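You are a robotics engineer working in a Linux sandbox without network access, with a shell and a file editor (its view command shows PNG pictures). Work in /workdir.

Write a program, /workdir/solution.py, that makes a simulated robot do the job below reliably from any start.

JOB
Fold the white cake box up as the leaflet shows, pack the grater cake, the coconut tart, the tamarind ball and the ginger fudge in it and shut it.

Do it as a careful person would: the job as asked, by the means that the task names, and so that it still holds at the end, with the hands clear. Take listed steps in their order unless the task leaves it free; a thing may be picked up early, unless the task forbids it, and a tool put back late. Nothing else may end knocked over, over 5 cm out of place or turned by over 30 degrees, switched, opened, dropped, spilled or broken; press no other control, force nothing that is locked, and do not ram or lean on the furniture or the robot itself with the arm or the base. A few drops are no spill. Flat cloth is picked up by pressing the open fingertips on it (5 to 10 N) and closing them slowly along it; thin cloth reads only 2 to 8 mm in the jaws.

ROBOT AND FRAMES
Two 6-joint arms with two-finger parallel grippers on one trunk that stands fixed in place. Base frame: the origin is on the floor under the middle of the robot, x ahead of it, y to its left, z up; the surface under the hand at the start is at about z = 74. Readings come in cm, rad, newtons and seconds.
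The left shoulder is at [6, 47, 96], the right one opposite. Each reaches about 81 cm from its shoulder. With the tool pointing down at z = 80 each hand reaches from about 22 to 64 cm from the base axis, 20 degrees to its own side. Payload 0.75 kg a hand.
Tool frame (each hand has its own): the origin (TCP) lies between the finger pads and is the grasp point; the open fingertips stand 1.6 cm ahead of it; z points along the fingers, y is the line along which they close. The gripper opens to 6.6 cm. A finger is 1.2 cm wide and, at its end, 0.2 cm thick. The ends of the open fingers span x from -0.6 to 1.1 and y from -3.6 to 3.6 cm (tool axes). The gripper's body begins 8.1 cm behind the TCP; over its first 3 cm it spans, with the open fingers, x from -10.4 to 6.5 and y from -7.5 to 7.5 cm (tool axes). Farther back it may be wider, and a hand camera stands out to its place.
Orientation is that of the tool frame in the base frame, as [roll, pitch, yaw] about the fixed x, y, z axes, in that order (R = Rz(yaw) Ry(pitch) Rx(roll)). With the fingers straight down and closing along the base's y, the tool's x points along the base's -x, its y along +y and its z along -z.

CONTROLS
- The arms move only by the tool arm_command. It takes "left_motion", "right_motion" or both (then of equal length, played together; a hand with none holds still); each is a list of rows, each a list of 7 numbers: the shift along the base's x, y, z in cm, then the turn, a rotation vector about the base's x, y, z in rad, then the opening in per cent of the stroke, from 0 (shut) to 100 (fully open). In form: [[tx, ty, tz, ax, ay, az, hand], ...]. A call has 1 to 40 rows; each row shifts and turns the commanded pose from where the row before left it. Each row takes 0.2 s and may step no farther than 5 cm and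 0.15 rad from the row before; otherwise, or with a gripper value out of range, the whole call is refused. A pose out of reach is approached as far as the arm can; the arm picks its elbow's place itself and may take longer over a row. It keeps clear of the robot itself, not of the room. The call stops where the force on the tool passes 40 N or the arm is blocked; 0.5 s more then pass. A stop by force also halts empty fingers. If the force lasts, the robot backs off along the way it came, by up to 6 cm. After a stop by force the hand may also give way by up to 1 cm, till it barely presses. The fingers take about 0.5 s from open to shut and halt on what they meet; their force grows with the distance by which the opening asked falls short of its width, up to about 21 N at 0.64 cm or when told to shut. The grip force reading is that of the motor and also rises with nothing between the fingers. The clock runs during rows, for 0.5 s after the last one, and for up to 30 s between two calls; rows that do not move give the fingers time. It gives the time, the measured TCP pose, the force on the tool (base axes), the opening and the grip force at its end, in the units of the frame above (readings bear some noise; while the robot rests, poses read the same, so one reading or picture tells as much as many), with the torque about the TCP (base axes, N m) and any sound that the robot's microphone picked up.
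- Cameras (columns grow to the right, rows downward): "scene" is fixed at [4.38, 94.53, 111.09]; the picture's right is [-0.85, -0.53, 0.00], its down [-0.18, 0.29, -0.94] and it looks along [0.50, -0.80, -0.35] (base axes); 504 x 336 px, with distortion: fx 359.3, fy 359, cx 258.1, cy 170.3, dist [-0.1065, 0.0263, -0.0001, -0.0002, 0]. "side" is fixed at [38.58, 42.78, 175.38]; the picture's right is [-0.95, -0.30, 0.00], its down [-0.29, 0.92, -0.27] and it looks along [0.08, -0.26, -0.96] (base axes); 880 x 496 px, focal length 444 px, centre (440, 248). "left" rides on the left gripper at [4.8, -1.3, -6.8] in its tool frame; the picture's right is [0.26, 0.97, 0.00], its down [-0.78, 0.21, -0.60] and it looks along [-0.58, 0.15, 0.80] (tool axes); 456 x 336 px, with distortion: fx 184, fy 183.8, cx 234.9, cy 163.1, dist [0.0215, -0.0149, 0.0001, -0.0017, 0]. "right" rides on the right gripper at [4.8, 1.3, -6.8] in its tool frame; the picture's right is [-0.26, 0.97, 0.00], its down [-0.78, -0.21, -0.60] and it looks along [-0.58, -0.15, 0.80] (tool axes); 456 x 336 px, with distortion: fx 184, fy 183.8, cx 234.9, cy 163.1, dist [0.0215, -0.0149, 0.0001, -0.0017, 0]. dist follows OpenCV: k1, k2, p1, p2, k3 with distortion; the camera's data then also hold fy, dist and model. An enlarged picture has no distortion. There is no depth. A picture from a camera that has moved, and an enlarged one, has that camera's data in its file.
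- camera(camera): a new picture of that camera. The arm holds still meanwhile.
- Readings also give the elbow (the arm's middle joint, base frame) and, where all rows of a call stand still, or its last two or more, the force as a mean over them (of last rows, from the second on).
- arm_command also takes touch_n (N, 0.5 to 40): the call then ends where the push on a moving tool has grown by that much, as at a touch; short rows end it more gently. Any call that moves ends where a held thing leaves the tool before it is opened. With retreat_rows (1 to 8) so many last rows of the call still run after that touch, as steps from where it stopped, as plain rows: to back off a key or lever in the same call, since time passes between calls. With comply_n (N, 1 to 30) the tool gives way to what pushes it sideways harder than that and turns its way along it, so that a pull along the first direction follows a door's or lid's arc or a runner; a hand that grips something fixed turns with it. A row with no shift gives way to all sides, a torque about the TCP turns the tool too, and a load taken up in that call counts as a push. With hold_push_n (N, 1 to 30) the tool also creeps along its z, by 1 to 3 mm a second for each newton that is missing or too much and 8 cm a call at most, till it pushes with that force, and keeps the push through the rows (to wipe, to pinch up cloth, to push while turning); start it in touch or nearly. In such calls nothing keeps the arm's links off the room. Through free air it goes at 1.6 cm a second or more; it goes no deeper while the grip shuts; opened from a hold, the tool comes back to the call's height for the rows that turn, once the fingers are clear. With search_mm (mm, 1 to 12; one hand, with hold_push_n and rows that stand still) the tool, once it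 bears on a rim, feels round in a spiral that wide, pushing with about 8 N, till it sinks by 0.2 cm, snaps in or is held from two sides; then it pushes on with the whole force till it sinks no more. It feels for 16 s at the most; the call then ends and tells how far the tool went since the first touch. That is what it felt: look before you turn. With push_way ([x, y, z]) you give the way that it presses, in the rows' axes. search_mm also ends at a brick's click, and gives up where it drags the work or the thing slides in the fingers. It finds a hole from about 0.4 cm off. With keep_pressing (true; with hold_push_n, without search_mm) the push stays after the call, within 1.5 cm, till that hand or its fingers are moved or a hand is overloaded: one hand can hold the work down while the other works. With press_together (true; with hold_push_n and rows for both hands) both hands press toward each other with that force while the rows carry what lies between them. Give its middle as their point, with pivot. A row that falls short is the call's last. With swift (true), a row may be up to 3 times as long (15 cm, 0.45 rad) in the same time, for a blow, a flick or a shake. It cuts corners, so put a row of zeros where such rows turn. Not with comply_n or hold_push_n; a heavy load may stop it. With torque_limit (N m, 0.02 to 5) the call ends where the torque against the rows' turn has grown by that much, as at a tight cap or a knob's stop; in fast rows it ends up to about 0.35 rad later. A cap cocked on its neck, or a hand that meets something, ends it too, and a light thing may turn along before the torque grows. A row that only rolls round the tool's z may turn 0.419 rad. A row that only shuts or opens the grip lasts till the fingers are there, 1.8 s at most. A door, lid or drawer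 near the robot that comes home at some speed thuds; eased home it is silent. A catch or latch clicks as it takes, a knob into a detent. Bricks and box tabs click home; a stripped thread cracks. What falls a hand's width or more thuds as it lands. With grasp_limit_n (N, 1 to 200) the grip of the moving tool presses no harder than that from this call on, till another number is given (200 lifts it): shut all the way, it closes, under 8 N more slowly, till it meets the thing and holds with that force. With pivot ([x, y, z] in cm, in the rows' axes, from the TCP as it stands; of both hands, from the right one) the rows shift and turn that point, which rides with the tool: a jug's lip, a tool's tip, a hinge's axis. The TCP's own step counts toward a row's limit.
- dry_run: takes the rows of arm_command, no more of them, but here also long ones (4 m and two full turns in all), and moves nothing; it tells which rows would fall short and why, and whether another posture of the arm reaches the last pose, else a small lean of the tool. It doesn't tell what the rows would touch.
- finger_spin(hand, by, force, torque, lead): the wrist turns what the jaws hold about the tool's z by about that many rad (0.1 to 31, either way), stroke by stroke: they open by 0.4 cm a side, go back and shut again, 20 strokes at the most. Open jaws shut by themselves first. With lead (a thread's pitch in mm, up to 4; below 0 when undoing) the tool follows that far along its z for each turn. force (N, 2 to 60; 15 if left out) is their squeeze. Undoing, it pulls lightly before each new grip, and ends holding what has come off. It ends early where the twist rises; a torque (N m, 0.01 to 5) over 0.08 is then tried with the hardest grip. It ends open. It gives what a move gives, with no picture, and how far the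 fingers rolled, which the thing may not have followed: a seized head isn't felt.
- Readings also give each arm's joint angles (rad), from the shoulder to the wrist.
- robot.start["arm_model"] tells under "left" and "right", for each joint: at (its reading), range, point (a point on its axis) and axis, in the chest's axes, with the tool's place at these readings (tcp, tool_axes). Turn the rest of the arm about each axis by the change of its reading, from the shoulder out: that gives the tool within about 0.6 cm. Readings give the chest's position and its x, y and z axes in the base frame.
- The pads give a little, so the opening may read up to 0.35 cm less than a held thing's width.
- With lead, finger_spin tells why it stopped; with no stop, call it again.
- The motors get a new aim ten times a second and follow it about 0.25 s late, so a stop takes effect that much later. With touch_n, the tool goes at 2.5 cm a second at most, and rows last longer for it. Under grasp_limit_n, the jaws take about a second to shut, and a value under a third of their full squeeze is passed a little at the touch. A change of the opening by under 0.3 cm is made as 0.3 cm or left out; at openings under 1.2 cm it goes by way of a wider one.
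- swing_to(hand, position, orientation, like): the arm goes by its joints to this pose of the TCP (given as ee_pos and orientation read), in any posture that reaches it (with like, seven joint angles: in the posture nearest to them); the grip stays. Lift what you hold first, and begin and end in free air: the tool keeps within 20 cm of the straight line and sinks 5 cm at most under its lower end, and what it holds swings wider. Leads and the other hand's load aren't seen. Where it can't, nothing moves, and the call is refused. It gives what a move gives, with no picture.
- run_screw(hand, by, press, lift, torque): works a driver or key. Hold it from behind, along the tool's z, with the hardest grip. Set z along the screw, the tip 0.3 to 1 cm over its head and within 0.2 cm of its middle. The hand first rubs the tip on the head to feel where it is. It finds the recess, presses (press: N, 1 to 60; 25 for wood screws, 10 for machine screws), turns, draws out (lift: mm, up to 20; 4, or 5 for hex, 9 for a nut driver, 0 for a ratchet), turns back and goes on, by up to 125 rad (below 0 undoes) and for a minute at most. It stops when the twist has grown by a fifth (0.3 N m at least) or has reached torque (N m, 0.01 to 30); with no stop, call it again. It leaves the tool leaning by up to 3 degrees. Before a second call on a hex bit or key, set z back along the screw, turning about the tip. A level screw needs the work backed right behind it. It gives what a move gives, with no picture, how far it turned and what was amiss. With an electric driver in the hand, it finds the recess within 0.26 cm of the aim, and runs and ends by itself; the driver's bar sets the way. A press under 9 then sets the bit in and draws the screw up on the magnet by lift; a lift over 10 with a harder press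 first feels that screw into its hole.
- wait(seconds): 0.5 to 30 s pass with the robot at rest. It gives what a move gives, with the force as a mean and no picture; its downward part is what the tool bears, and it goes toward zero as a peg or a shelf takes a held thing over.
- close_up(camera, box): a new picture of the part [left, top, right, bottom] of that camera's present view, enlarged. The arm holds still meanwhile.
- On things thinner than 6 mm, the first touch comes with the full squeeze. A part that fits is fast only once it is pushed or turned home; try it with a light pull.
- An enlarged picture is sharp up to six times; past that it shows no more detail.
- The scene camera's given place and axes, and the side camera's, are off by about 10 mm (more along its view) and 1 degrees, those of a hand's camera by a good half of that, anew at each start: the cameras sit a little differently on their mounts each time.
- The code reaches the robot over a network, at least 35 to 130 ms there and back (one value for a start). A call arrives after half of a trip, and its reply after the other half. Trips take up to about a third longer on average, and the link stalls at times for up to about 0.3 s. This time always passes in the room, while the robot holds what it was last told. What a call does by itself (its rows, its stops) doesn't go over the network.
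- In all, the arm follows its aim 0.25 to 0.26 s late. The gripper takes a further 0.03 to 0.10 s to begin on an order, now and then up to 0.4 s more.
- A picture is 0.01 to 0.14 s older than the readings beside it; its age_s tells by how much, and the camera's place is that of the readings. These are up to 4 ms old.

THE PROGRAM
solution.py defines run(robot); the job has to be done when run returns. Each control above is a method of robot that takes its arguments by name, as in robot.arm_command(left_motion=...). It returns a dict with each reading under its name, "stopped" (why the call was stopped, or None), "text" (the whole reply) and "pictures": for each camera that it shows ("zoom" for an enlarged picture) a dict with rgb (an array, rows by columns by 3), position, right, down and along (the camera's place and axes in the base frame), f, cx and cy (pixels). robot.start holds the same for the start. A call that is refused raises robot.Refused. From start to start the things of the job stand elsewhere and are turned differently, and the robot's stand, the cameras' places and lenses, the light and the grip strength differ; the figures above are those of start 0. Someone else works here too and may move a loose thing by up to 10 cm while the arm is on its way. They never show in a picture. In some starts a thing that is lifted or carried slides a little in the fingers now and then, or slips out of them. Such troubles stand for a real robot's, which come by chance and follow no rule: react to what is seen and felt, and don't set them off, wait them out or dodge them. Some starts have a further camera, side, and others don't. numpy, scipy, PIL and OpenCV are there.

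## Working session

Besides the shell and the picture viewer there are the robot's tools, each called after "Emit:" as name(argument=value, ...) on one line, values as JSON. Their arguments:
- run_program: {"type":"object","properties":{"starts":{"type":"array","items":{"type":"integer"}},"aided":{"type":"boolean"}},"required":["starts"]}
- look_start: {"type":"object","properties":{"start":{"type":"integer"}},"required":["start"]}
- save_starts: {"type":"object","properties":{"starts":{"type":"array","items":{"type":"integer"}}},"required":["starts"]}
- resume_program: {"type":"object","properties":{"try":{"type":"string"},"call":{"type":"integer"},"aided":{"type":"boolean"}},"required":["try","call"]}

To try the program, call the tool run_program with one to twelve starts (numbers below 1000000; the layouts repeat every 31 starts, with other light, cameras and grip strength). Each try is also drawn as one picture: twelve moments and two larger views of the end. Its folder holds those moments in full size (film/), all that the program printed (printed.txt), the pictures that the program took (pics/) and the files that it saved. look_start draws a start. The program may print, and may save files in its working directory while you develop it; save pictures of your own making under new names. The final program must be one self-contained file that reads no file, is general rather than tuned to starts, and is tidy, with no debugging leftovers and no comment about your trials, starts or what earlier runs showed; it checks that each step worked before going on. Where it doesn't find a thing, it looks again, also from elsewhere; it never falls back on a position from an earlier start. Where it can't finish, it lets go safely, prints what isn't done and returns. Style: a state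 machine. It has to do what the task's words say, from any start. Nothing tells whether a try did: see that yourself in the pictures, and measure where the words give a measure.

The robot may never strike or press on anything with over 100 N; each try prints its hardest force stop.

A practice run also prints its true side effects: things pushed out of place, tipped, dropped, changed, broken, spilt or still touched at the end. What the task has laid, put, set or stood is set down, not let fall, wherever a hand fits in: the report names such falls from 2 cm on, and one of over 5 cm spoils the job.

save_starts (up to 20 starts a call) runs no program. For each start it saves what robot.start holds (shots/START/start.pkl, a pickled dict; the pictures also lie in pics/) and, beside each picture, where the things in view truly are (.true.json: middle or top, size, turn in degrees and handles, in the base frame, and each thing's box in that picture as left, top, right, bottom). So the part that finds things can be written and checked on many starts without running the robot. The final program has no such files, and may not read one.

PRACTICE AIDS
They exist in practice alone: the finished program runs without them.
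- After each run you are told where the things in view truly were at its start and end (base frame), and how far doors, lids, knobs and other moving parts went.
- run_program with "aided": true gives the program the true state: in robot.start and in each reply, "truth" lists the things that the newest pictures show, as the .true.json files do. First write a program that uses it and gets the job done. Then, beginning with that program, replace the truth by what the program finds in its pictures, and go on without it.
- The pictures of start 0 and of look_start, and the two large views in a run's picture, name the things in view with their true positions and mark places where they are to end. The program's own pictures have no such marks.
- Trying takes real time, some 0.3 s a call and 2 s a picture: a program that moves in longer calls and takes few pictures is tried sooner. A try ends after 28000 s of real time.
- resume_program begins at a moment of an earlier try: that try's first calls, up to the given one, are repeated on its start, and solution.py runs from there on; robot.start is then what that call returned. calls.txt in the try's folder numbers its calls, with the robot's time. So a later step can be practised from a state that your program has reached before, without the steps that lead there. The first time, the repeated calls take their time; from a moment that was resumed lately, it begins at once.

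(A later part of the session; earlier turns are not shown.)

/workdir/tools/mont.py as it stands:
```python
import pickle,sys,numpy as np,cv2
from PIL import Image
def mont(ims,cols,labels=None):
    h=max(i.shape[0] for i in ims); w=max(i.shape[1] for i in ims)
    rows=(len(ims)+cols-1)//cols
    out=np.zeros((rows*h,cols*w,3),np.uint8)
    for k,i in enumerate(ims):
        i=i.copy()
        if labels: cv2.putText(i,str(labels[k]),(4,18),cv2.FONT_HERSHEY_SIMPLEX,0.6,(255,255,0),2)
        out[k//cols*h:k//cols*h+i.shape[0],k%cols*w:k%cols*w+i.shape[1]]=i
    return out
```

View /workdir/view/m_side.png

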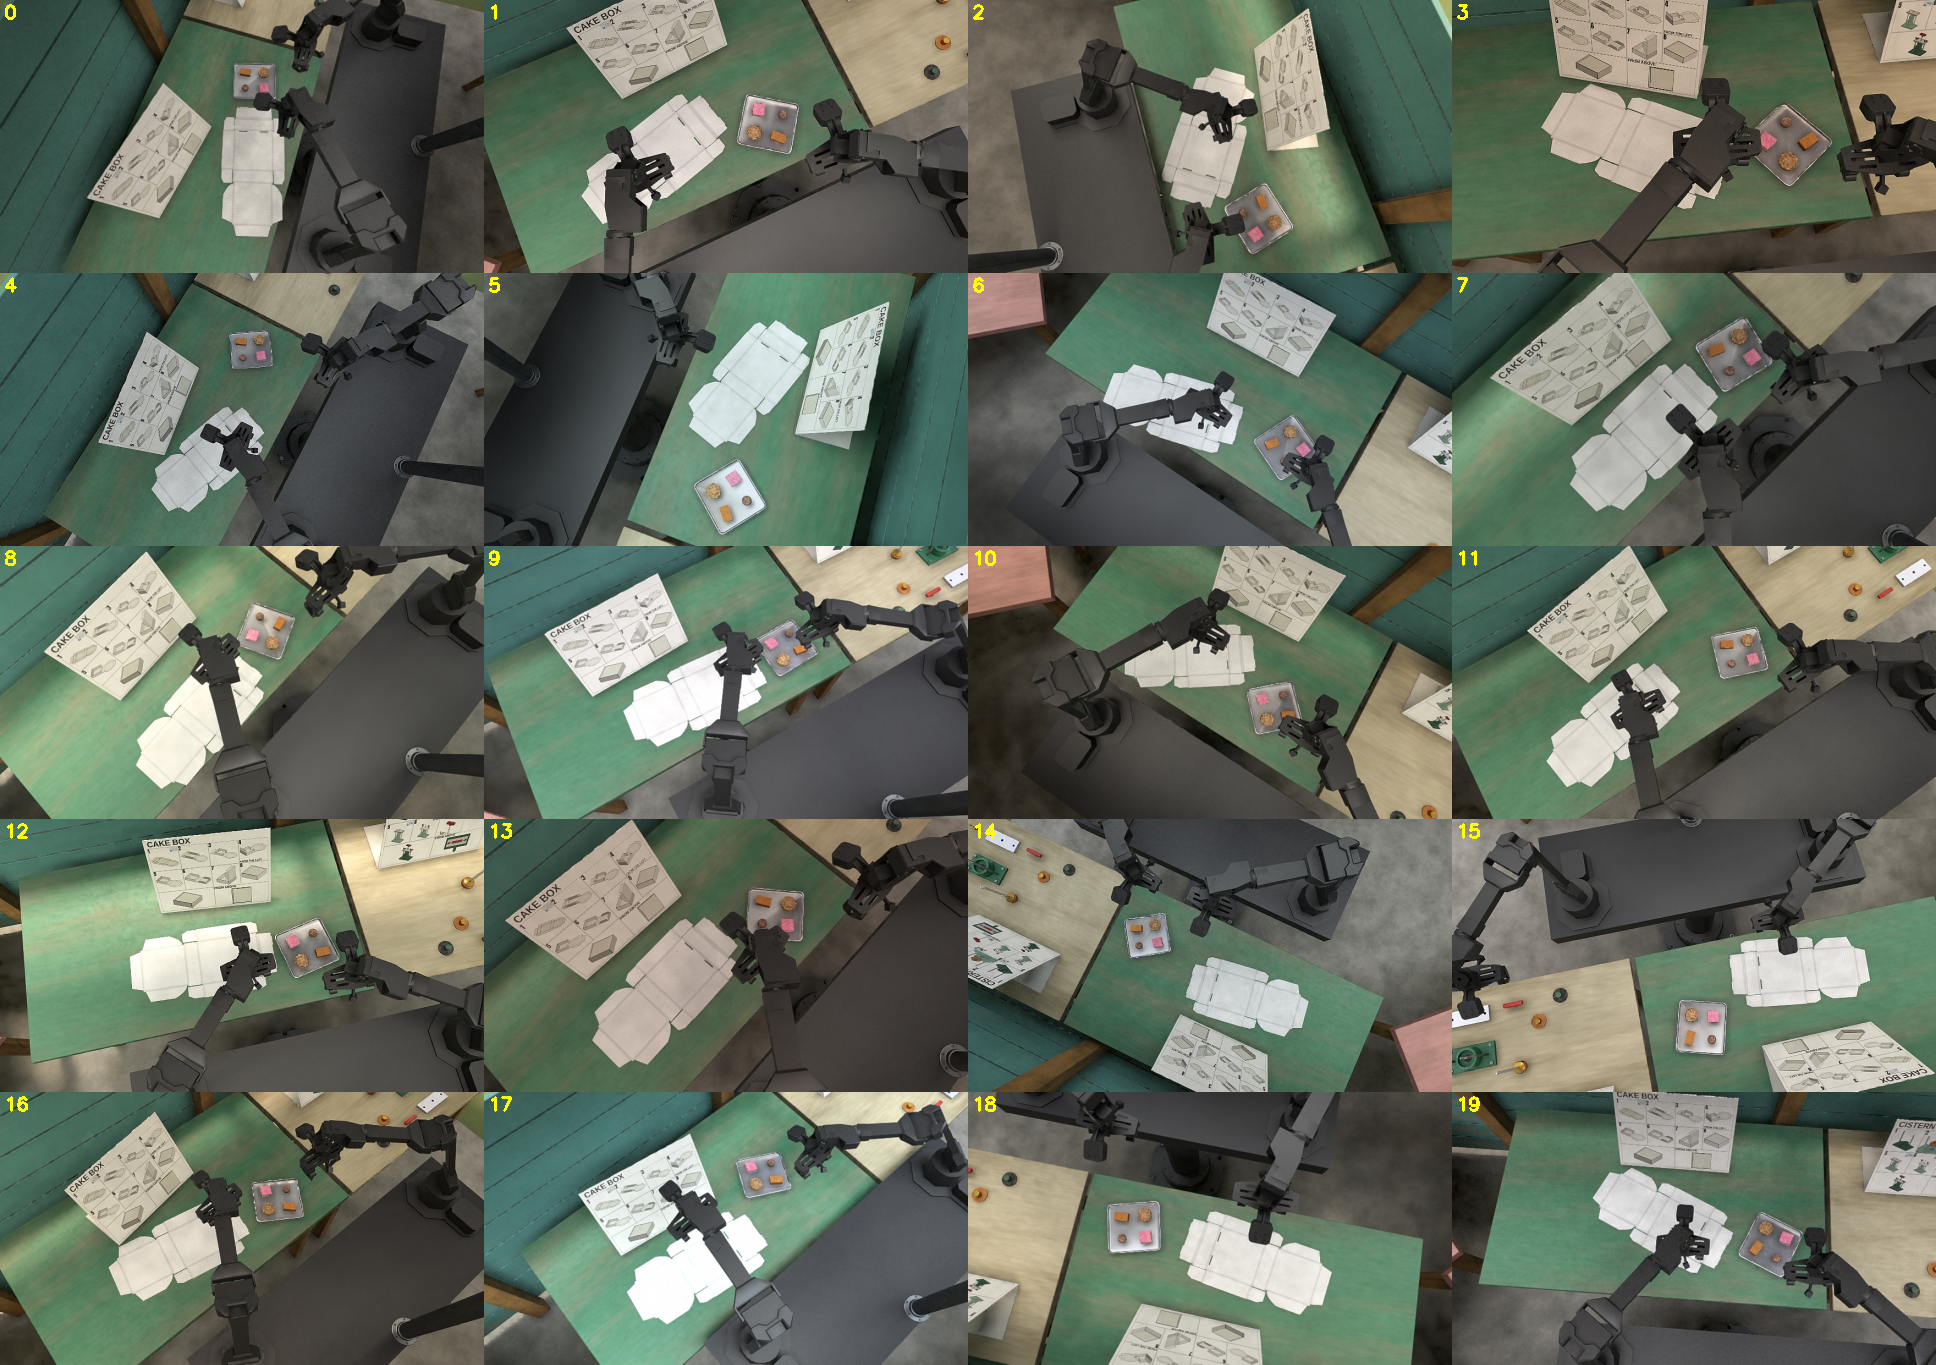

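View /workdir/view/m_scene.png

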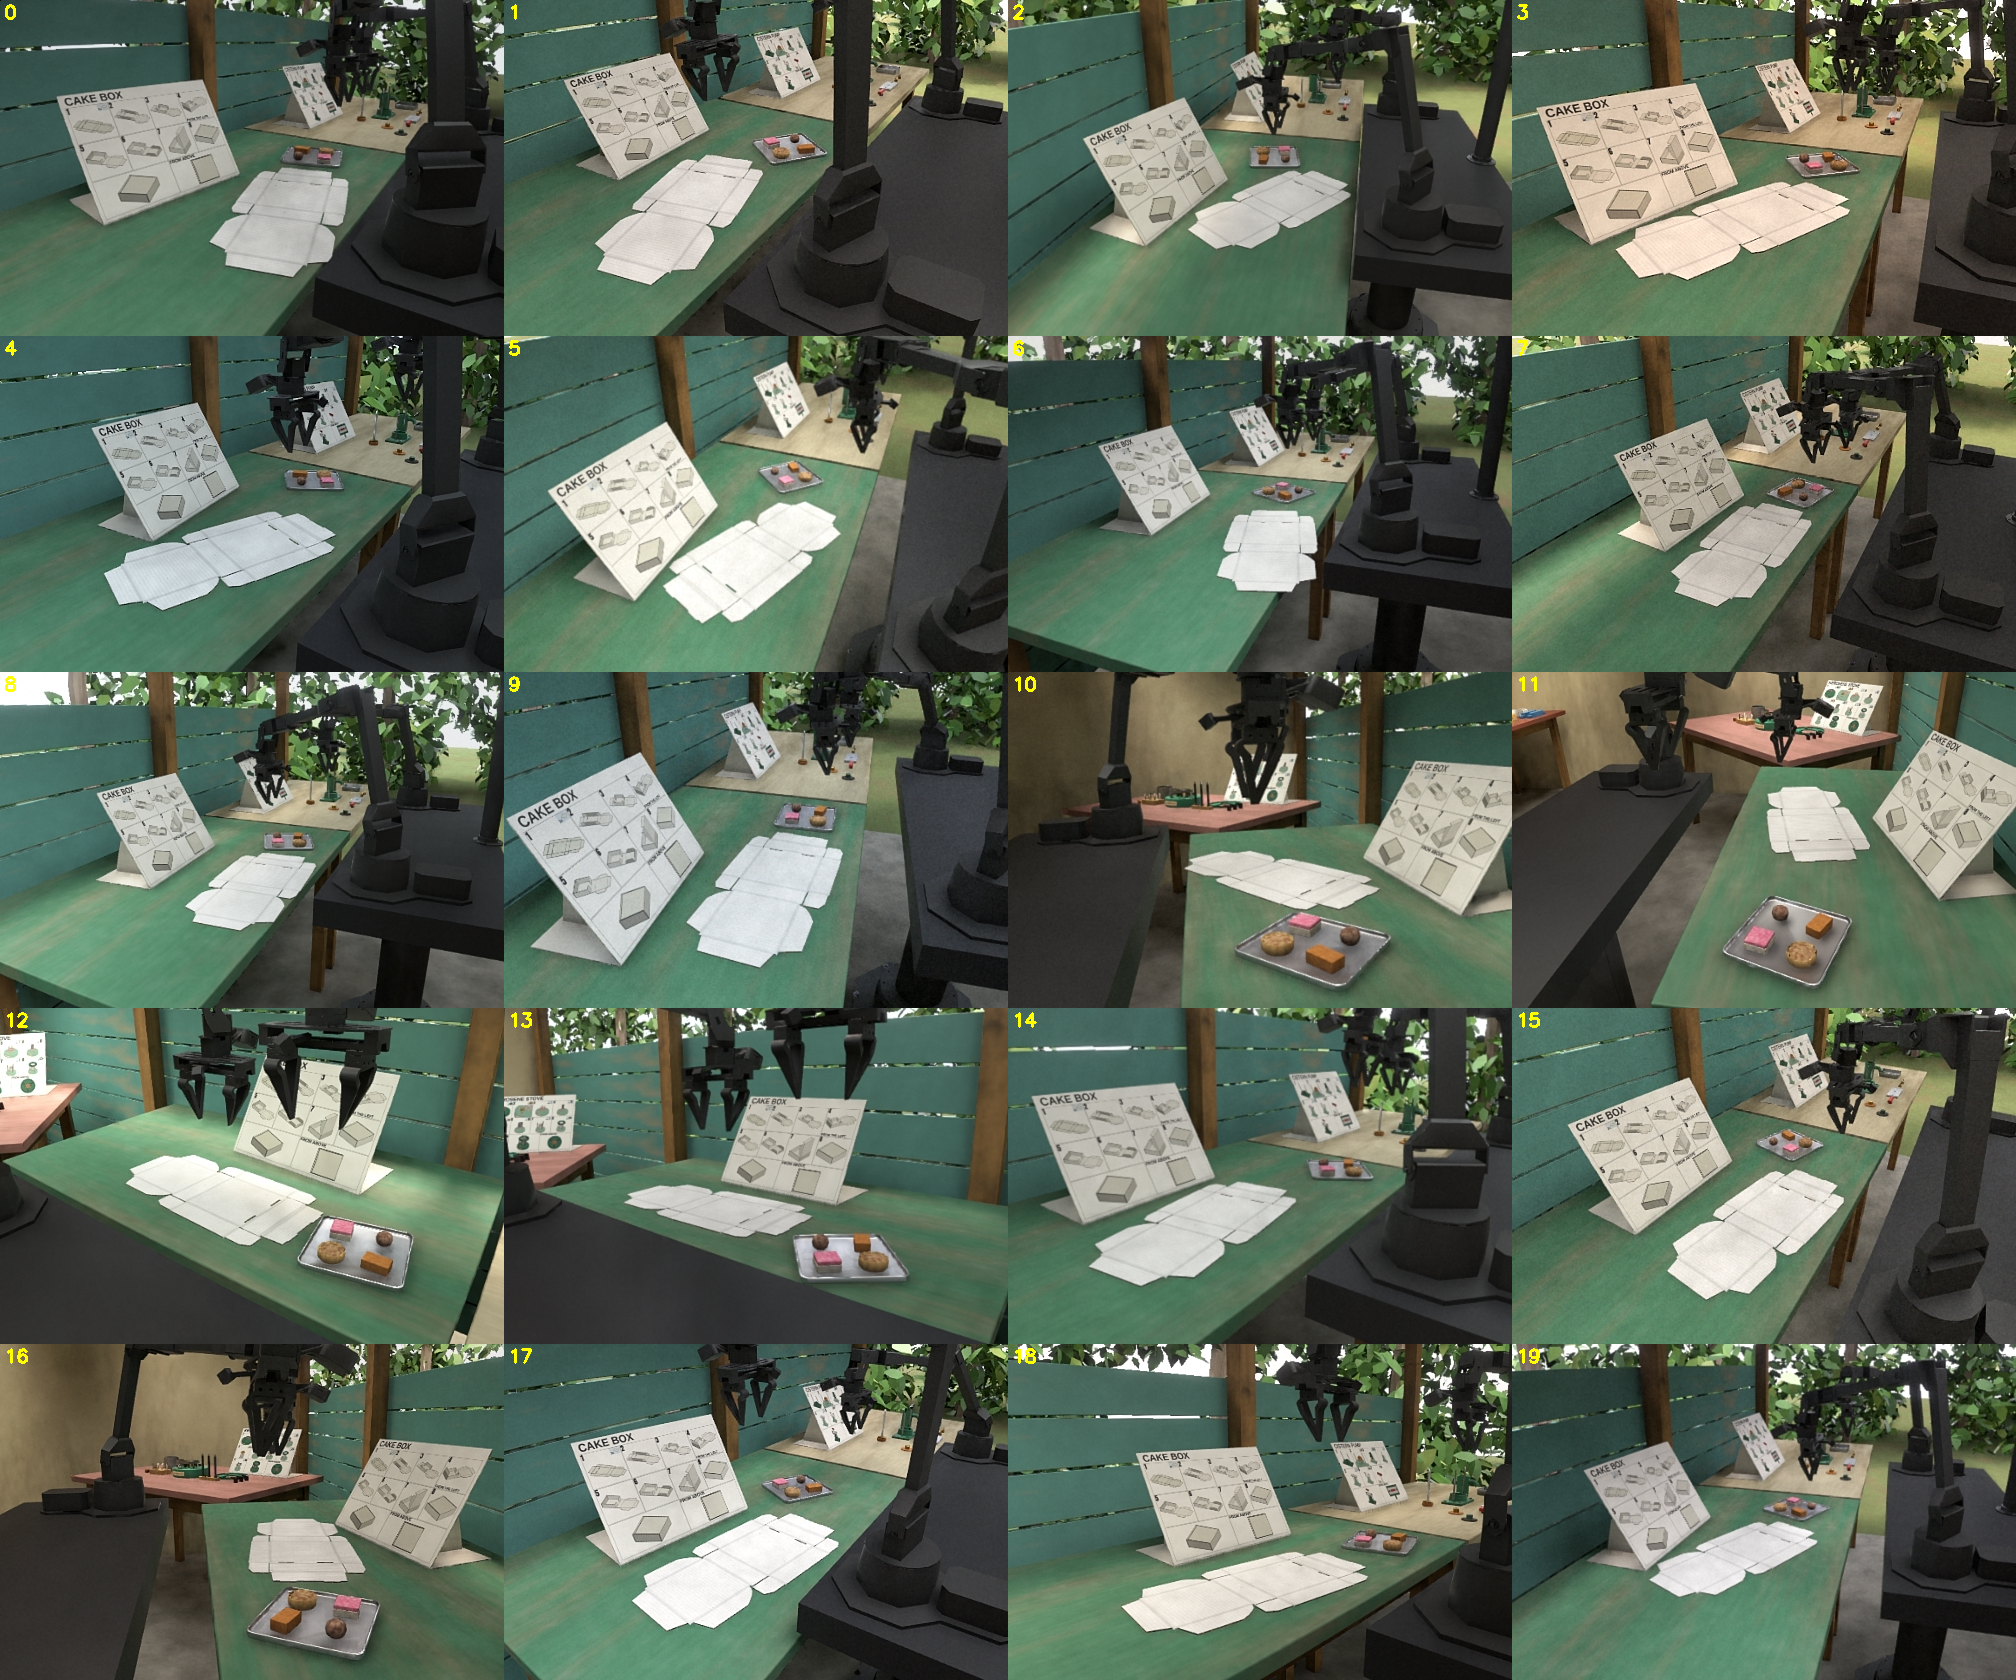

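Emit:
save_starts(starts=[20,21,22,23,24,25,26,27,28,29,30,31,32,33,34,35,36,37,38,39])

```text
shots/20: start.pkl, pics/000_scene.true.json, pics/000_right.true.json, pics/000_left.true.json, pics/000_side.true.json
shots/21: start.pkl, pics/000_scene.true.json, pics/000_right.true.json, pics/000_left.true.json, pics/000_side.true.json
shots/22: start.pkl, pics/000_scene.true.json, pics/000_right.true.json, pics/000_left.true.json, pics/000_side.true.json
shots/23: start.pkl, pics/000_scene.true.json, pics/000_right.true.json, pics/000_left.true.json, pics/000_side.true.json
shots/24: start.pkl, pics/000_scene.true.json, pics/000_right.true.json, pics/000_left.true.json, pics/000_side.true.json
shots/25: start.pkl, pics/000_scene.true.json, pics/000_right.true.json, pics/000_left.true.json, pics/000_side.true.json
shots/26: start.pkl, pics/000_scene.true.json, pics/000_right.true.json, pics/000_left.true.json, pics/000_side.true.json
shots/27: start.pkl, pics/000_scene.true.json, pics/000_right.true.json, pics/000_left.true.json, pics/000_side.true.json
shots/28: start.pkl, pics/000_scene.true.json, pics/000_right.true.json, pics/000_left.true.json, pics/000_side.true.json
shots/29: start.pkl, pics/000_scene.true.json, pics/000_right.true.json, pics/000_left.true.json, pics/000_side.true.json
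shots/30: start.pkl, pics/000_scene.true.json, pics/000_right.true.json, pics/000_left.true.json, pics/000_side.true.json
shots/31: start.pkl, pics/000_scene.true.json, pics/000_right.true.json, pics/000_left.true.json, pics/000_side.true.json
shots/32: start.pkl, pics/000_scene.true.json, pics/000_right.true.json, pics/000_left.true.json, pics/000_side.true.json
shots/33: start.pkl, pics/000_scene.true.json, pics/000_right.true.json, pics/000_left.true.json, pics/000_side.true.json
shots/34: start.pkl, pics/000_scene.true.json, pics/000_right.true.json, pics/000_left.true.json, pics/000_side.true.json
shots/35: start.pkl, pics/000_scene.true.json, pics/000_right.true.json, pics/000_left.true.json, pics/000_side.true.json
shots/36: start.pkl, pics/000_scene.true.json, pics/000_right.true.json, pics/000_left.true.json, pics/000_side.true.json
shots/37: start.pkl, pics/000_scene.true.json, pics/000_right.true.json, pics/000_left.true.json, pics/000_side.true.json
shots/38: start.pkl, pics/000_scene.true.json, pics/000_right.true.json, pics/000_left.true.json, pics/000_side.true.json
shots/39: start.pkl, pics/000_scene.true.json, pics/000_right.true.json, pics/000_left.true.json, pics/000_side.true.json
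```

```bash
cd /workdir; cat > solution.py <<'E'
import numpy as np, pickle
from PIL import Image
def run(robot):
    print([a for a in dir(robot) if not a.startswith('_')])
    print(robot.start.keys())
    for t in robot.start.get('truth',[]): print(t)
    # leaflet close ups
    boxes=[[90,10,460,190],[180,0,330,90],[290,0,440,90],[180,70,330,160],[290,70,440,160]]
    for i,b in enumerate([[170,0,480,190],[180,0,330,100],[320,0,470,100],[180,80,330,180],[320,80,470,180]]):
        r=robot.close_up(camera='side',box=b)
        print(r.keys(), {k:(v if k!='rgb' else v.shape) for k,v in r['pictures']['zoom'].items()})
    for i,b in enumerate([[20,80,250,240],[30,95,130,165],[120,85,220,155],[30,135,130,205],[120,125,220,195],[60,160,230,240]]):
        r=robot.close_up(camera='scene',box=b)
        print(r.keys(), {k:(v if k!='rgb' else v.shape) for k,v in r['pictures']['zoom'].items()})
    print(r['text'])
E
```

```text
(no output)
```

Emit:
run_program(starts=[3], aided=true)

```text
start 3: the program ran to its end; ended at 1 s after 11 calls; force stops 0; side effects: none; picture: runs/003_start3/film.png
truly, at the start (base frame, cm): white cake box middle [51.9, 30.7, 74.1], turned -27.0 degrees; grater cake middle [50.8, 1.3, 75.5], turned -138.0 degrees; white cake box inside top [52.0, 30.8, 74.3], turned -27.0 degrees; coconut tart middle [44.5, -3.6, 75.4], turned -142.0 degrees; tamarind ball middle [56.0, -5.3, 75.7], turned -142.0 degrees; ginger fudge middle [49.7, -10.2, 75.4], turned -62.0 degrees; white cake box left front ear middle [37.4, 25.5, 74.1], turned to -0.0 degrees (shut 90.0, open 0.0); white cake box inner wall middle [44.3, 15.8, 74.1], turned to 0.0 degrees (shut 90.0, open 0.0); white cake box wall top middle [45.6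, 18.3, 74.1], turned to -0.0 degrees (shut 90.0, open 0.0); white cake box front wall middle [46.8, 20.8, 74.1], turned to -0.0 degrees (shut 90.0, open 0.0); cooling tray middle [50.2, -4.5, 74.6], turned -142.0 degrees; white cake box left side middle [42.5, 35.5, 74.1], turned to 0.0 degrees (shut 90.0, open 0.0); white cake box right front ear middle [56.2, 15.8, 74.1], turned to -0.0 degrees (shut 90.0, open 0.0); white cake box right side middle [61.4, 25.8, 74.1], turned to 0.0 degrees (shut 90.0, open 0.0); white cake box left back ear middle [47.6, 45.3, 74.1], turned to 0.0 degrees (shut 90.0, open 0.0); white cake box back wall middle [57.0, 40.5, 74.1], turned to -0.0 degrees (shut 90.0, open 0.0)
truly, at the end (base frame, cm): white cake box middle [51.9, 30.7, 74.1], turned -27.0 degrees; grater cake middle [50.8, 1.3, 75.5], turned -138.0 degrees; white cake box inside top [52.0, 30.8, 74.3], turned -27.0 degrees; coconut tart middle [44.5, -3.6, 75.4], turned -142.0 degrees; tamarind ball middle [56.0, -5.3, 75.7], turned -142.0 degrees; ginger fudge middle [49.7, -10.2, 75.4], turned -62.0 degrees; white cake box left front ear middle [37.4, 25.5, 74.1], turned to -0.0 degrees (shut 90.0, open 0.0); white cake box inner wall middle [44.3, 15.8, 74.1], turned to 0.0 degrees (shut 90.0, open 0.0); white cake box wall top middle [45.6, 18.3, 74.1], turned to -0.0 degrees (shut 90.0, open 0.0); white cake box front wall middle [46.8, 20.8, 74.1], turned to -0.0 degrees (shut 90.0, open 0.0); cooling tray middle [50.2, -4.5, 74.6], turned -142.0 degrees; white cake box left side middle [42.5, 35.5, 74.1], turned to 0.0 degrees (shut 90.0, open 0.0); white cake box right front ear middle [56.2, 15.8, 74.1], turned to -0.0 degrees (shut 90.0, open 0.0); white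 cake box right side middle [61.4, 25.8, 74.1], turned to 0.0 degrees (shut 90.0, open 0.0); white cake box left back ear middle [47.6, 45.3, 74.1], turned to 0.0 degrees (shut 90.0, open 0.0); white cake box back wall middle [57.0, 40.5, 74.1], turned to -0.0 degrees (shut 90.0, open 0.0)
truly, parts that move: white cake box left front ear turns from 90 (shut) to 0 (open) degrees: -0 at the start, -0 to -0 on the way, -0 at the end; white cake box inner wall turns from 90 (shut) to 0 (open) degrees: 0 at the start, 0 to 0 on the way, 0 at the end; white cake box wall top turns from 90 (shut) to 0 (open) degrees: -0 at the start, -0 to -0 on the way, -0 at the end; white cake box front wall turns from 90 (shut) to 0 (open) degrees: -0 at the start, -0 to -0 on the way, -0 at the end; white cake box left side turns from 90 (shut) to 0 (open) degrees: 0 at the start, 0 to 0 on the way, 0 at the end; white cake box right front ear turns from 90 (shut) to 0 (open) degrees: -0 at the start, -0 to -0 on the way, -0 at the end; white cake box right side turns from 90 (shut) to 0 (open) degrees: 0 at the start, 0 to 0 on the way, 0 at the end; white cake box left back ear turns from 90 (shut) to 0 (open) degrees: 0 at the start, 0 to 0 on the way, 0 at the end
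 f, cx and cy of its own', 'truth', 'pictures']) {'position': array([ 13.67,  24.94, 171.61]), 'right': array([-0.1045, -0.9945,  0.    ]), 'down': array([-0.9163,  0.0963, -0.3887]), 'along': array([ 0.3866, -0.0406, -0.9214]), 'f': 3379.6, 'cx': 663.2, 'cy': 833.3, 'age_s': 0.047, 'rgb': (496, 880, 3)}
dict_keys(['stopped', 'text', '1.98 times; it has an f, cx and cy of its own', 'truth', 'pictures']) {'position': array([ 18.82, 104.72, 112.87]), 'right': array([-0.9124, -0.4093,  0.    ]), 'down': array([-0.1392,  0.3103, -0.9404]), 'along': array([ 0.3849, -0.858 , -0.3401]), 'f': 782.3, 'cx': 506.7, 'cy': 187.3, 'age_s': 0.019, 'rgb': (332, 504, 3)}
dict_keys(['stopped', 'text', '4.54 times; it has an f, cx and cy of its own', 'truth', 'pictures']) {'position': array([ 18.82, 104.72, 112.87]), 'right': array([-0.9124, -0.4093,  0.    ]), 'down': array([-0.1392,  0.3103, -0.9404]), 'along': array([ 0.3849, -0.858 , -0.3401]), 'f': 1791.1, 'cx': 1084.9, 'cy': 355.9, 'age_s': 0.029, 'rgb': (332, 504, 3)}
dict_keys(['stopped', 'text', '4.63 times; it has an f, cx and cy of its own', 'truth', 'pictures']) {'position': array([ 18.82, 104.72, 112.87]), 'right': array([-0.9124, -0.4093,  0.    ]), 'down': array([-0.1392,  0.3103, -0.9404]), 'along': array([ 0.3849, -0.858 , -0.3401]), 'f': 1826.0, 'cx': 665.8, 'cy': 402.5, 'age_s': 0.029, 'rgb': (332, 504, 3)}
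dict_keys(['stopped', 'text', '4.57 times; it has an f, cx and cy of its own', 'truth', 'pictures']) {'position': array([ 18.82, 104.72, 112.87]), 'right': array([-0.9124, -0.4093,  0.    ]), 'down': array([-0.1392,  0.3103, -0.9404]), 'along': array([ 0.3849, -0.858 , -0.3401]), 'f': 1801.9, 'cx': 1088.3, 'cy': 167.2, 'age_s': 0.028, 'rgb': (332, 504, 3)}
dict_keys(['stopped', 'text', '4.67 times; it has an f, cx and cy of its own', 'truth', 'pictures']) {'position': array([ 18.82, 104.72, 112.87]), 'right': array([-0.9124, -0.4093,  0.    ]), 'down': array([-0.1392,  0.3103, -0.9404]), 'along': array([ 0.3849, -0.858 , -0.3401]), 'f': 1841.8, 'cx': 668.3, 'cy': 214.5, 'age_s': 0.018, 'rgb': (332, 504, 3)}
dict_keys(['stopped', 'text', '2.86 times; it has an f, cx and cy of its own', 'truth', 'pictures']) {'position': array([ 18.82, 104.72, 112.87]), 'right': array([-0.9124, -0.4093,  0.    ]), 'down': array([-0.1392,  0.3103, -0.9404]), 'along': array([ 0.3849, -0.858 , -0.3401]), 'f': 1129.0, 'cx': 584.4, 'cy': 78.0, 'age_s': 0.028, 'rgb': (332, 504, 3)}
2.86 times; it has an f, cx and cy of its own
```

```bash
cd /workdir; ls -R runs | head -80; head -c 1500 runs/003_start3/printed.txt; cat runs/003_start3/calls.txt;  python3 -c "
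import sys,os,glob; sys.path.insert(0,'tools')
from mont import *
fs=sorted(glob.glob('runs/003_start3/pics/*zoom*.png'))
ims=[np.array(Image.open(f).convert('RGB')) for f in fs]
Image.fromarray(mont(ims[:5],2)).save('view/a.png')
Image.fromarray(mont(ims[5:],3)).save('view/b.png')
"
```

```text
runs:
003_start3

runs/003_start3:
calls.txt
film
film.png
pics
printed.txt
solution.py

runs/003_start3/film:
00_0s.png
01_0s.png
02_0s.png
03_0s.png
04_0s.png
05_0s.png
06_1s.png
07_1s.png
08_1s.png
09_1s.png
10_1s.png
11_1s.png

runs/003_start3/pics:
000_left.json
000_left.png
000_right.json
000_right.png
000_scene.json
000_scene.png
000_side.json
000_side.png
001_zoom.json
001_zoom.png
002_zoom.json
002_zoom.png
003_zoom.json
003_zoom.png
004_zoom.json
004_zoom.png
005_zoom.json
005_zoom.png
006_zoom.json
006_zoom.png
007_zoom.json
007_zoom.png
008_zoom.json
008_zoom.png
009_zoom.json
009_zoom.png
010_zoom.json
010_zoom.png
011_zoom.json
011_zoom.png
['Refused', 'start']
dict_keys(['stopped', 'text', 'time_s', 'left_ee_pos', 'left_orientation', 'left_ft_force', 'left_wrist_torque', 'left_width', 'left_grasp_force', 'left_joint angles', 'left_elbow', 'right_ee_pos', 'right_orientation', 'right_ft_force', 'right_wrist_torque', 'right_width', 'right_grasp_force', 'right_joint angles', 'right_elbow', 'chest position', 'chest axes', 'truth', 'pictures', 'arm_model'])
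{'name': 'white cake box', 'centre': [51.9, 30.7, 74.1], 'size': [16.3, 17.3, 0.3], 'yaw': -27.0, 'tilt': 0, 'foot_top_z': [74.0, 74.3]}
{'name': 'grater cake', 'centre': [50.8, 1.3, 75.5], 'size': [4.2, 4.2, 2.2], 'yaw': -138.0, 'tilt': 0, 'foot_top_z': [74.4, 76.6]}
{'name': 'white cake box inside', 'top': [52.0, 30.8, 74.3], 'size': [13.6, 13.6], 'yaw': -27.0}
{'name': 'coconut tart', 'centre': [44.5, -3.6, 75.4], 'size': [5.1, 5.1, 2.1], 'yaw': -142.0, 'tilt': 0, 'foot_top_z': [74.4, 76.5]}
{'name': 'tamarind ball', 'centre': [56.0, -5.3, 75.7], 'size': [3.3, 3.3, 2.6], 'yaw': -142.0, 'tilt': 0, 'foot_top_z': [74.4, 77.0]}
{'name': 'ginger fudge', 'centre': [49.7, -10.2, 75.4], 'size': [5.0, 3.0, 2.0], 'yaw': -62.0, 'tilt': 0, 'foot_top_z': [74.4, 76.4]}
{'name': 'white cake box left front ear', 'centre': [37.4, 25.5, 74.1], 'handles': [[37.2, 23.0, 74.1]], 'moves': 'turns', 'axis': [-0.89, 0.46, 0.0], 'pivot': [38.6, 28.1, 74.1], 'now': -0.0, 'shut_open': [90.0, 0.0]}
{'name': 'white cake box inner wall', 'centre': [44.3, 15.8, 74.1], 'handles': [[43.6, 14.4,1 0.1 s close_up
2 0.2 s close_up
3 0.3 s close_up
4 0.5 s close_up
5 0.6 s close_up
6 0.7 s close_up
7 0.8 s close_up
8 0.9 s close_up
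9 1.0 s close_up
10 1.1 s close_up
11 1.2 s close_up
```

View /workdir/view/a.png

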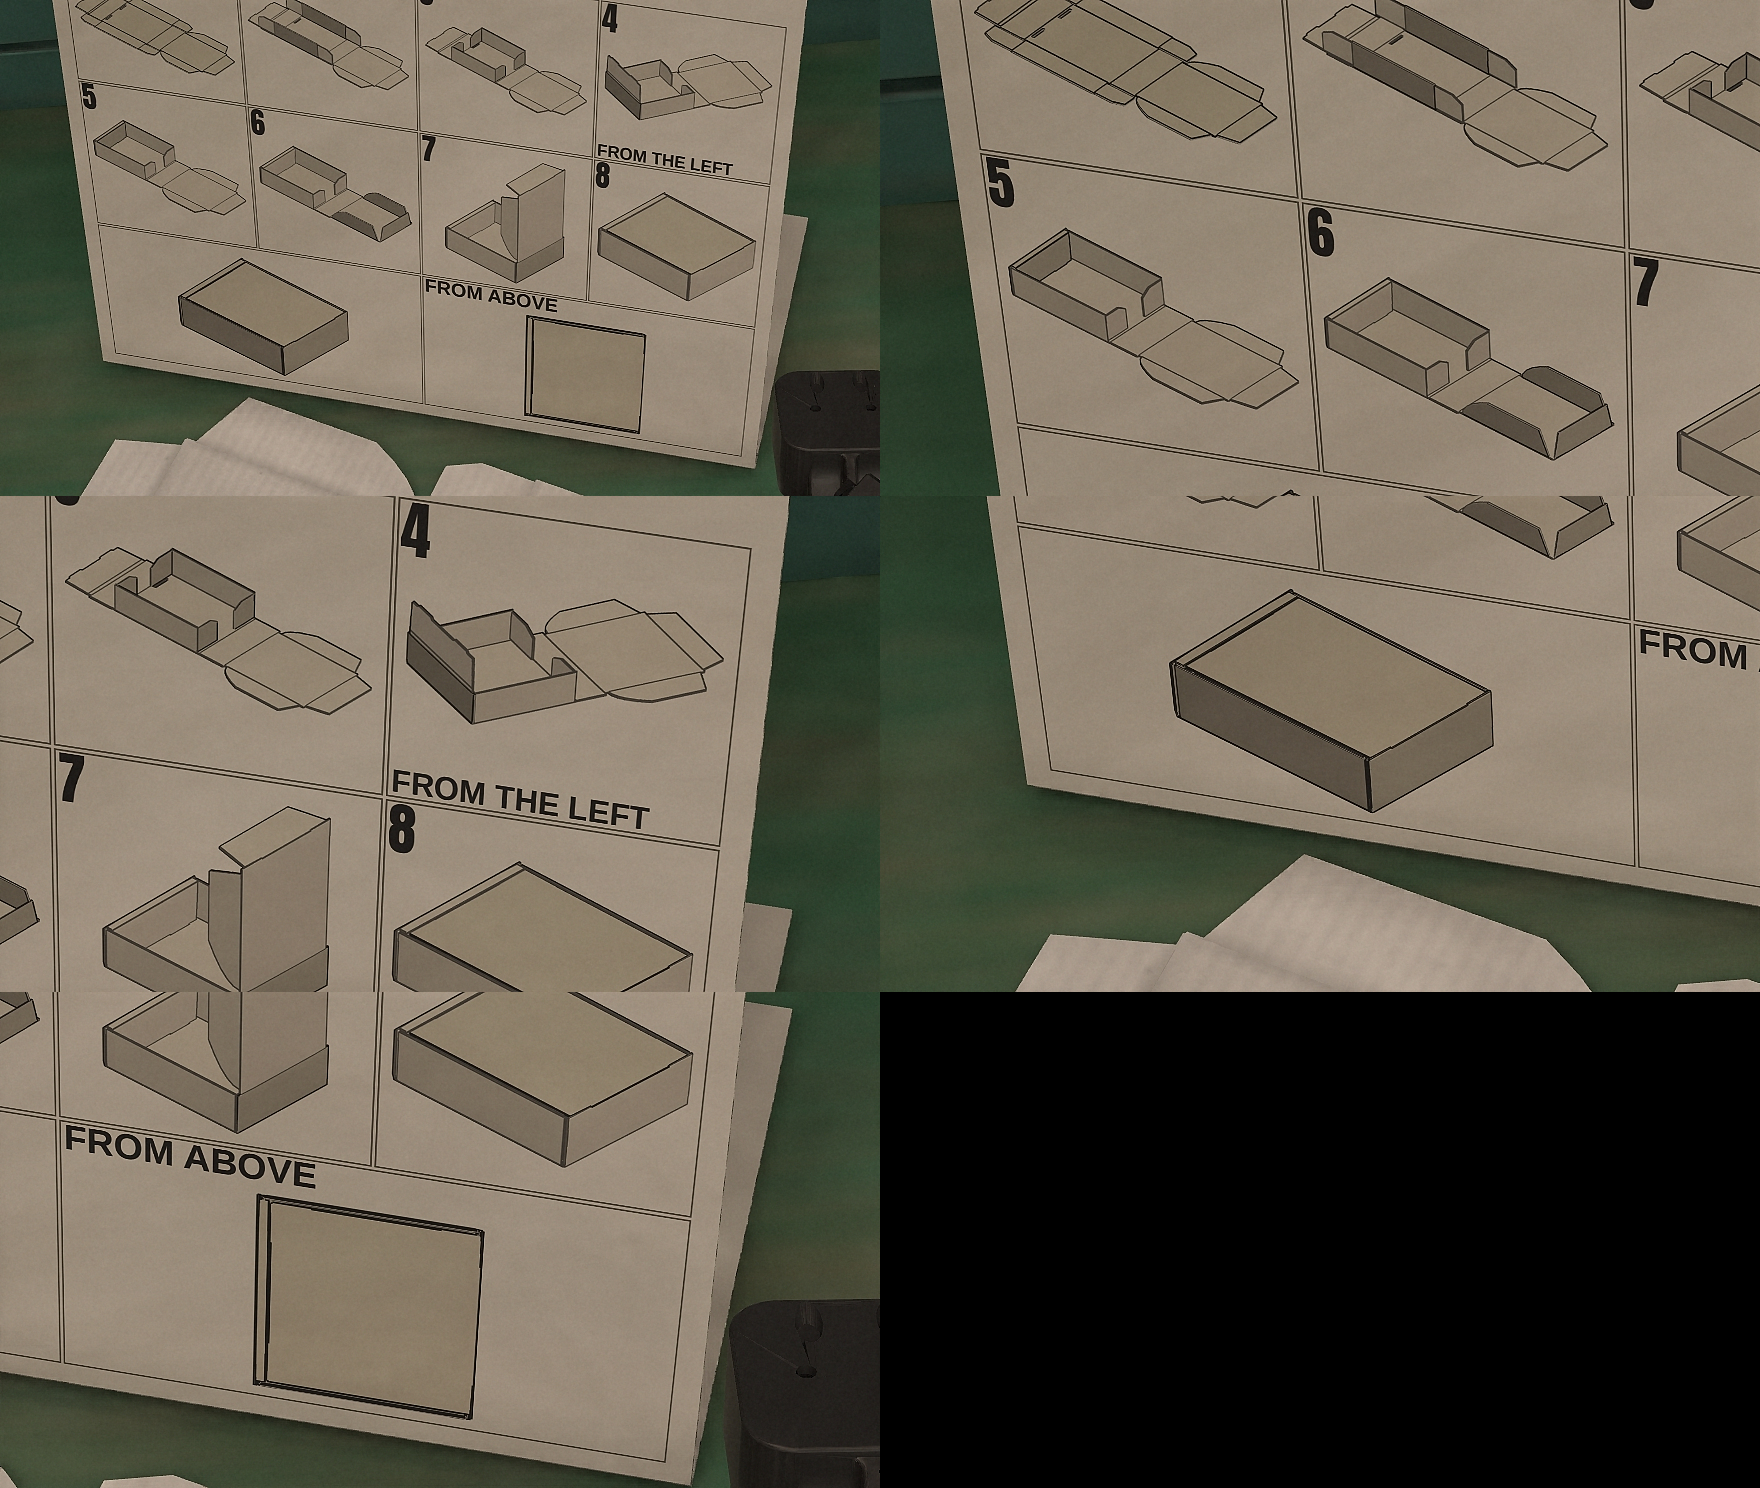

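View /workdir/view/b.png

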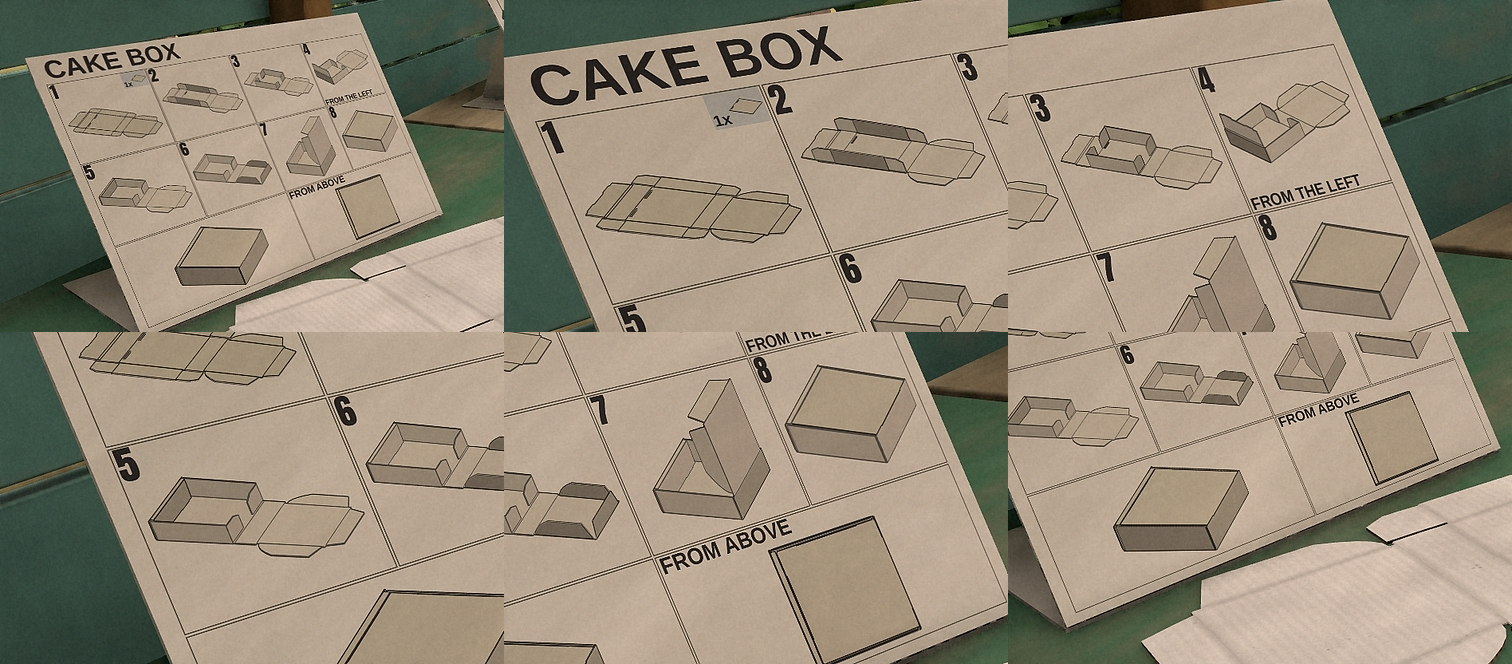

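```bash
cd /workdir; python3 -c "
import sys,os; sys.path.insert(0,'tools')
from mont import *
import json
S={i:pickle.load(open(f'shots/{i}/start.pkl','rb')) for i in range(40)}
for c in ['side']:
        ids=[i for i in range(20,40) if c in S[i]['pictures']]
        ims=[S[i]['pictures'][c]['rgb'] for i in ids]
        if c=='side': ims=[cv2.resize(i,None,fx=.5,fy=.5,interpolation=cv2.INTER_AREA) for i in ims]
        Image.fromarray(mont(ims,4,ids)).save(f'view/m_{c}.png')
names=set()
for i in range(40):
    T={}
    for c in ['side','scene','left','right']:
        if c not in S[i]['pictures']: continue
        for t in json.load(open(f'shots/{i}/pics/000_{c}.true.json'))['things']: T[t['name']]=t
    names|=set(T)
    f=lambda n:(T[n]['centre'][:2],T[n].get('yaw')) if n in T else None
    print(i,f('white cake box'),f('cooling tray'),f('leaflet'), np.round(S[i]['left_ee_pos']),np.round(S[i]['right_ee_pos']), np.round(S[i]['pictures']['side']['position']) if 'side' in S[i]['pictures'] else None, np.round(S[i]['pictures']['scene']['position']))
print(names)
"
```

```text
0 ([41.0, 19.8], 17.0) ([50.2, -10.8], -73.0) None [33. 13. 99.] [ 34. -10.  99.] [ 39.  43. 175.] [  4.  95. 111.]
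1 ([51.3, 27.0], 15.0) None None [ 42.  31. 103.] [ 27.  -9. 106.] [ 34.  14. 180.] [ -8.  89. 124.]
2 ([37.5, 20.8], -33.0) None None [42. 23. 97.] [ 28.  -7. 106.] [ 30.  -8. 210.] [ 20. 132. 133.]
3 ([51.9, 30.7], -27.0) ([50.2, -4.5], -142.0) None [ 37.  19. 103.] [ 33. -12.  99.] [ 14.  25. 172.] [ 19. 105. 113.]
4 ([47.5, 29.6], -20.0) None None [40. 25. 99.] [ 27. -10. 107.] [ 39.  24. 183.] [  0.  93. 119.]
5 ([53.5, 33.5], 160.0) None None [ 31.  17. 105.] [ 35. -69. 101.] [ 60. -19. 198.] [ 24.  89. 133.]
6 ([40.2, 28.1], 16.0) ([48.5, -10.0], 66.0) None [ 37.  19. 100.] [ 39. -16.  97.] [ 16.   3. 214.] [  3. 138. 123.]
7 ([51.6, 25.9], 1.0) ([50.5, -6.3], -13.0) None [ 37.  20. 100.] [35. -6. 97.] [ 44.  19. 176.] [  2. 122. 140.]
8 ([41.5, 30.6], 4.0) ([46.4, -2.8], -157.0) None [43. 24. 97.] [ 34.  -9. 102.] [ 23.  36. 177.] [ -3. 138. 120.]
9 ([46.6, 28.3], -4.0) ([46.5, -4.2], -177.0) None [39. 22. 99.] [ 35.  -4. 101.] [  2.  47. 207.] [ 29. 109. 122.]
10 ([47.7, 29.3], 35.0) ([43.5, -4.4], -137.0) None [ 43.  28. 103.] [ 34. -10. 100.] [ 22.  12. 178.] [ 27. -63. 106.]
11 ([51.6, 41.8], 10.0) None None [43. 36. 97.] [ 29.  -5. 107.] [ 28.  29. 186.] [ 51. -62. 123.]
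12 ([50.3, 23.8], -4.0) ([48.1, -7.6], -169.0) None [ 38.  18. 100.] [ 28.  -8. 107.] [ 16.  23. 208.] [-16. -30. 122.]
13 ([54.1, 34.4], 2.0) ([45.5, -1.5], -52.0) None [36. 21. 98.] [ 28.  -6. 105.] [ 29.  39. 177.] [-17. -32. 105.]
14 ([55.5, 33.6], 9.0) ([48.8, -11.5], -145.0) None [ 33.  14. 104.] [ 33. -12. 100.] [ 52.  22. 183.] [ -4.  99. 111.]
15 ([45.3, 21.4], -8.0) None None [33. 14. 99.] [ 33. -71. 102.] [ 58. -16. 200.] [ 12.  89. 131.]
16 ([51.6, 31.9], -10.0) ([44.9, -3.3], 148.0) None [ 43.  25. 100.] [ 34.  -8. 103.] [  1.  53. 208.] [ 26. -62. 106.]
17 ([39.9, 36.6], -8.0) ([52.8, -0.5], 152.0) ([69.5, 40.8], -98.0) [ 42.  41. 108.] [35. -3. 98.] [  6.  61. 208.] [ -5. 103. 124.]
18 ([52.9, 35.3], -8.0) ([50.2, -2.9], -164.0) None [ 41.  36. 105.] [ 29.  -5. 103.] [ 60.  27. 181.] [ -5. 100. 106.]
19 ([54.5, 26.5], -25.0) ([50.1, -7.6], 66.0) None [40. 23. 97.] [ 34. -11. 104.] [ 17.  19. 209.] [ 20. 135. 126.]
20 ([46.2, 29.8], -17.0) ([47.6, -10.9], -142.0) None [37. 19. 98.] [ 40. -11.  97.] [ 21.  63. 206.] [-10. -45. 111.]
21 ([47.7, 34.2], -22.0) None None [ 42.  40. 100.] [ 29.  -3. 105.] [ 64.  16. 174.] [-10. -29. 107.]
22 ([51.6, 23.3], 17.0) None None [36. 21. 97.] [ 33. -71.  97.] [ 22. -24. 199.] [ 23. 101. 108.]
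23 ([39.2, 32.2], -6.0) ([41.2, -2.3], -178.0) None [ 35.  22. 106.] [35. -8. 97.] [ 12.  34. 177.] [ 25. -56. 120.]
24 ([40.3, 26.7], -22.0) ([52.4, -5.6], -49.0) None [ 43.  27. 101.] [ 35.  -7. 100.] [ 33.  28. 178.] [ -1. 134. 118.]
25 ([36.8, 28.4], -19.0) ([45.5, -8.1], -49.0) None [ 32.  15. 102.] [ 27. -10. 107.] [  8.  27. 209.] [ 18. -54. 126.]
26 ([37.9, 23.9], -13.0) ([51.5, -11.2], -170.0) None [ 33.  14. 100.] [ 34. -11. 105.] [ 11.  31. 174.] [ 12. -62. 115.]
27 ([47.6, 32.9], 6.0) None None [ 42.  32. 105.] [ 37. -65.  96.] [ 39.  -9. 204.] [ 17. 106. 125.]
28 ([45.6, 29.1], -19.0) ([47.4, -6.3], -112.0) None [ 38.  26. 101.] [35. -7. 97.] [ 64.  33. 176.] [ 15. 104. 106.]
29 ([51.1, 35.1], -6.0) ([48.9, -10.6], 115.0) None [ 41.  32. 103.] [ 28.  -7. 106.] [ 23.  29. 181.] [ -5. 135. 131.]
30 ([40.9, 25.5], -13.0) ([47.3, -10.7], 65.0) None [ 40.  26. 105.] [ 34.  -9. 100.] [ 13.  21. 174.] [  9.  96. 123.]
31 ([41.0, 19.7], 17.0) None None [38. 17. 99.] [ 28.  -8. 107.] [ 16.  14. 175.] [ 13. 165. 155.]
32 ([51.3, 27.0], 15.0) ([44.3, -6.7], 144.0) None [ 47.  37. 101.] [34. -8. 99.] [ 24.  36. 178.] [ -1.  95. 119.]
33 ([37.5, 20.8], -33.0) None None [38. 17. 97.] [ 33. -13. 106.] [ 28.  31. 177.] [ 26.  99. 123.]
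34 ([51.9, 30.7], -27.0) ([50.2, -4.5], -142.0) None [37. 20. 98.] [ 34. -10. 100.] [ 67.  34. 176.] [ 47. 107. 123.]
35 ([47.5, 29.6], -20.0) ([57.6, -16.6], -56.0) None [ 33.  14. 101.] [ 38. -17.  98.] [ 27.  28. 181.] [  3.  98. 108.]
36 ([53.5, 33.5], 160.0) ([57.9, -14.2], -130.0) None [ 34.  24. 106.] [ 34. -11. 102.] [ 12.  16. 208.] [  4.  85. 117.]
37 ([40.2, 28.1], 16.0) ([48.5, -10.0], 66.0) None [ 33.  14. 103.] [ 40. -12.  97.] [ 28.  28. 182.] [ -7. 130. 134.]
38 ([51.6, 25.9], 1.0) ([50.5, -6.3], -13.0) None [ 36.  21. 101.] [ 34.  -9. 100.] [ 59.  31. 175.] [-14. -31. 111.]
39 ([41.5, 30.6], 4.0) ([46.4, -2.8], -157.0) None [ 39.  28. 106.] [35. -6. 97.] [ 28.  11. 177.] [  2. 103. 110.]
{'white cake box left side', 'white cake box back wall', 'new valve', 'cooling tray', 'white cake box right side', 'tamarind ball', 'white cake box left back ear', 'pump head plate', 'pump piston', 'white cake box', 'white cake box right lid wing', 'white cake box lid', 'leaflet', 'white cake box inner wall', 'white cake box wall top', 'cracked valve', 'grater cake', 'white cake box left front ear', 'ginger fudge', 'white cake box right back ear', 'white cake box inside', 'white cake box right front ear', 'white cake box front wall', 'white cake box lid flap', 'white cake box left lid wing', 'coconut tart'}
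```

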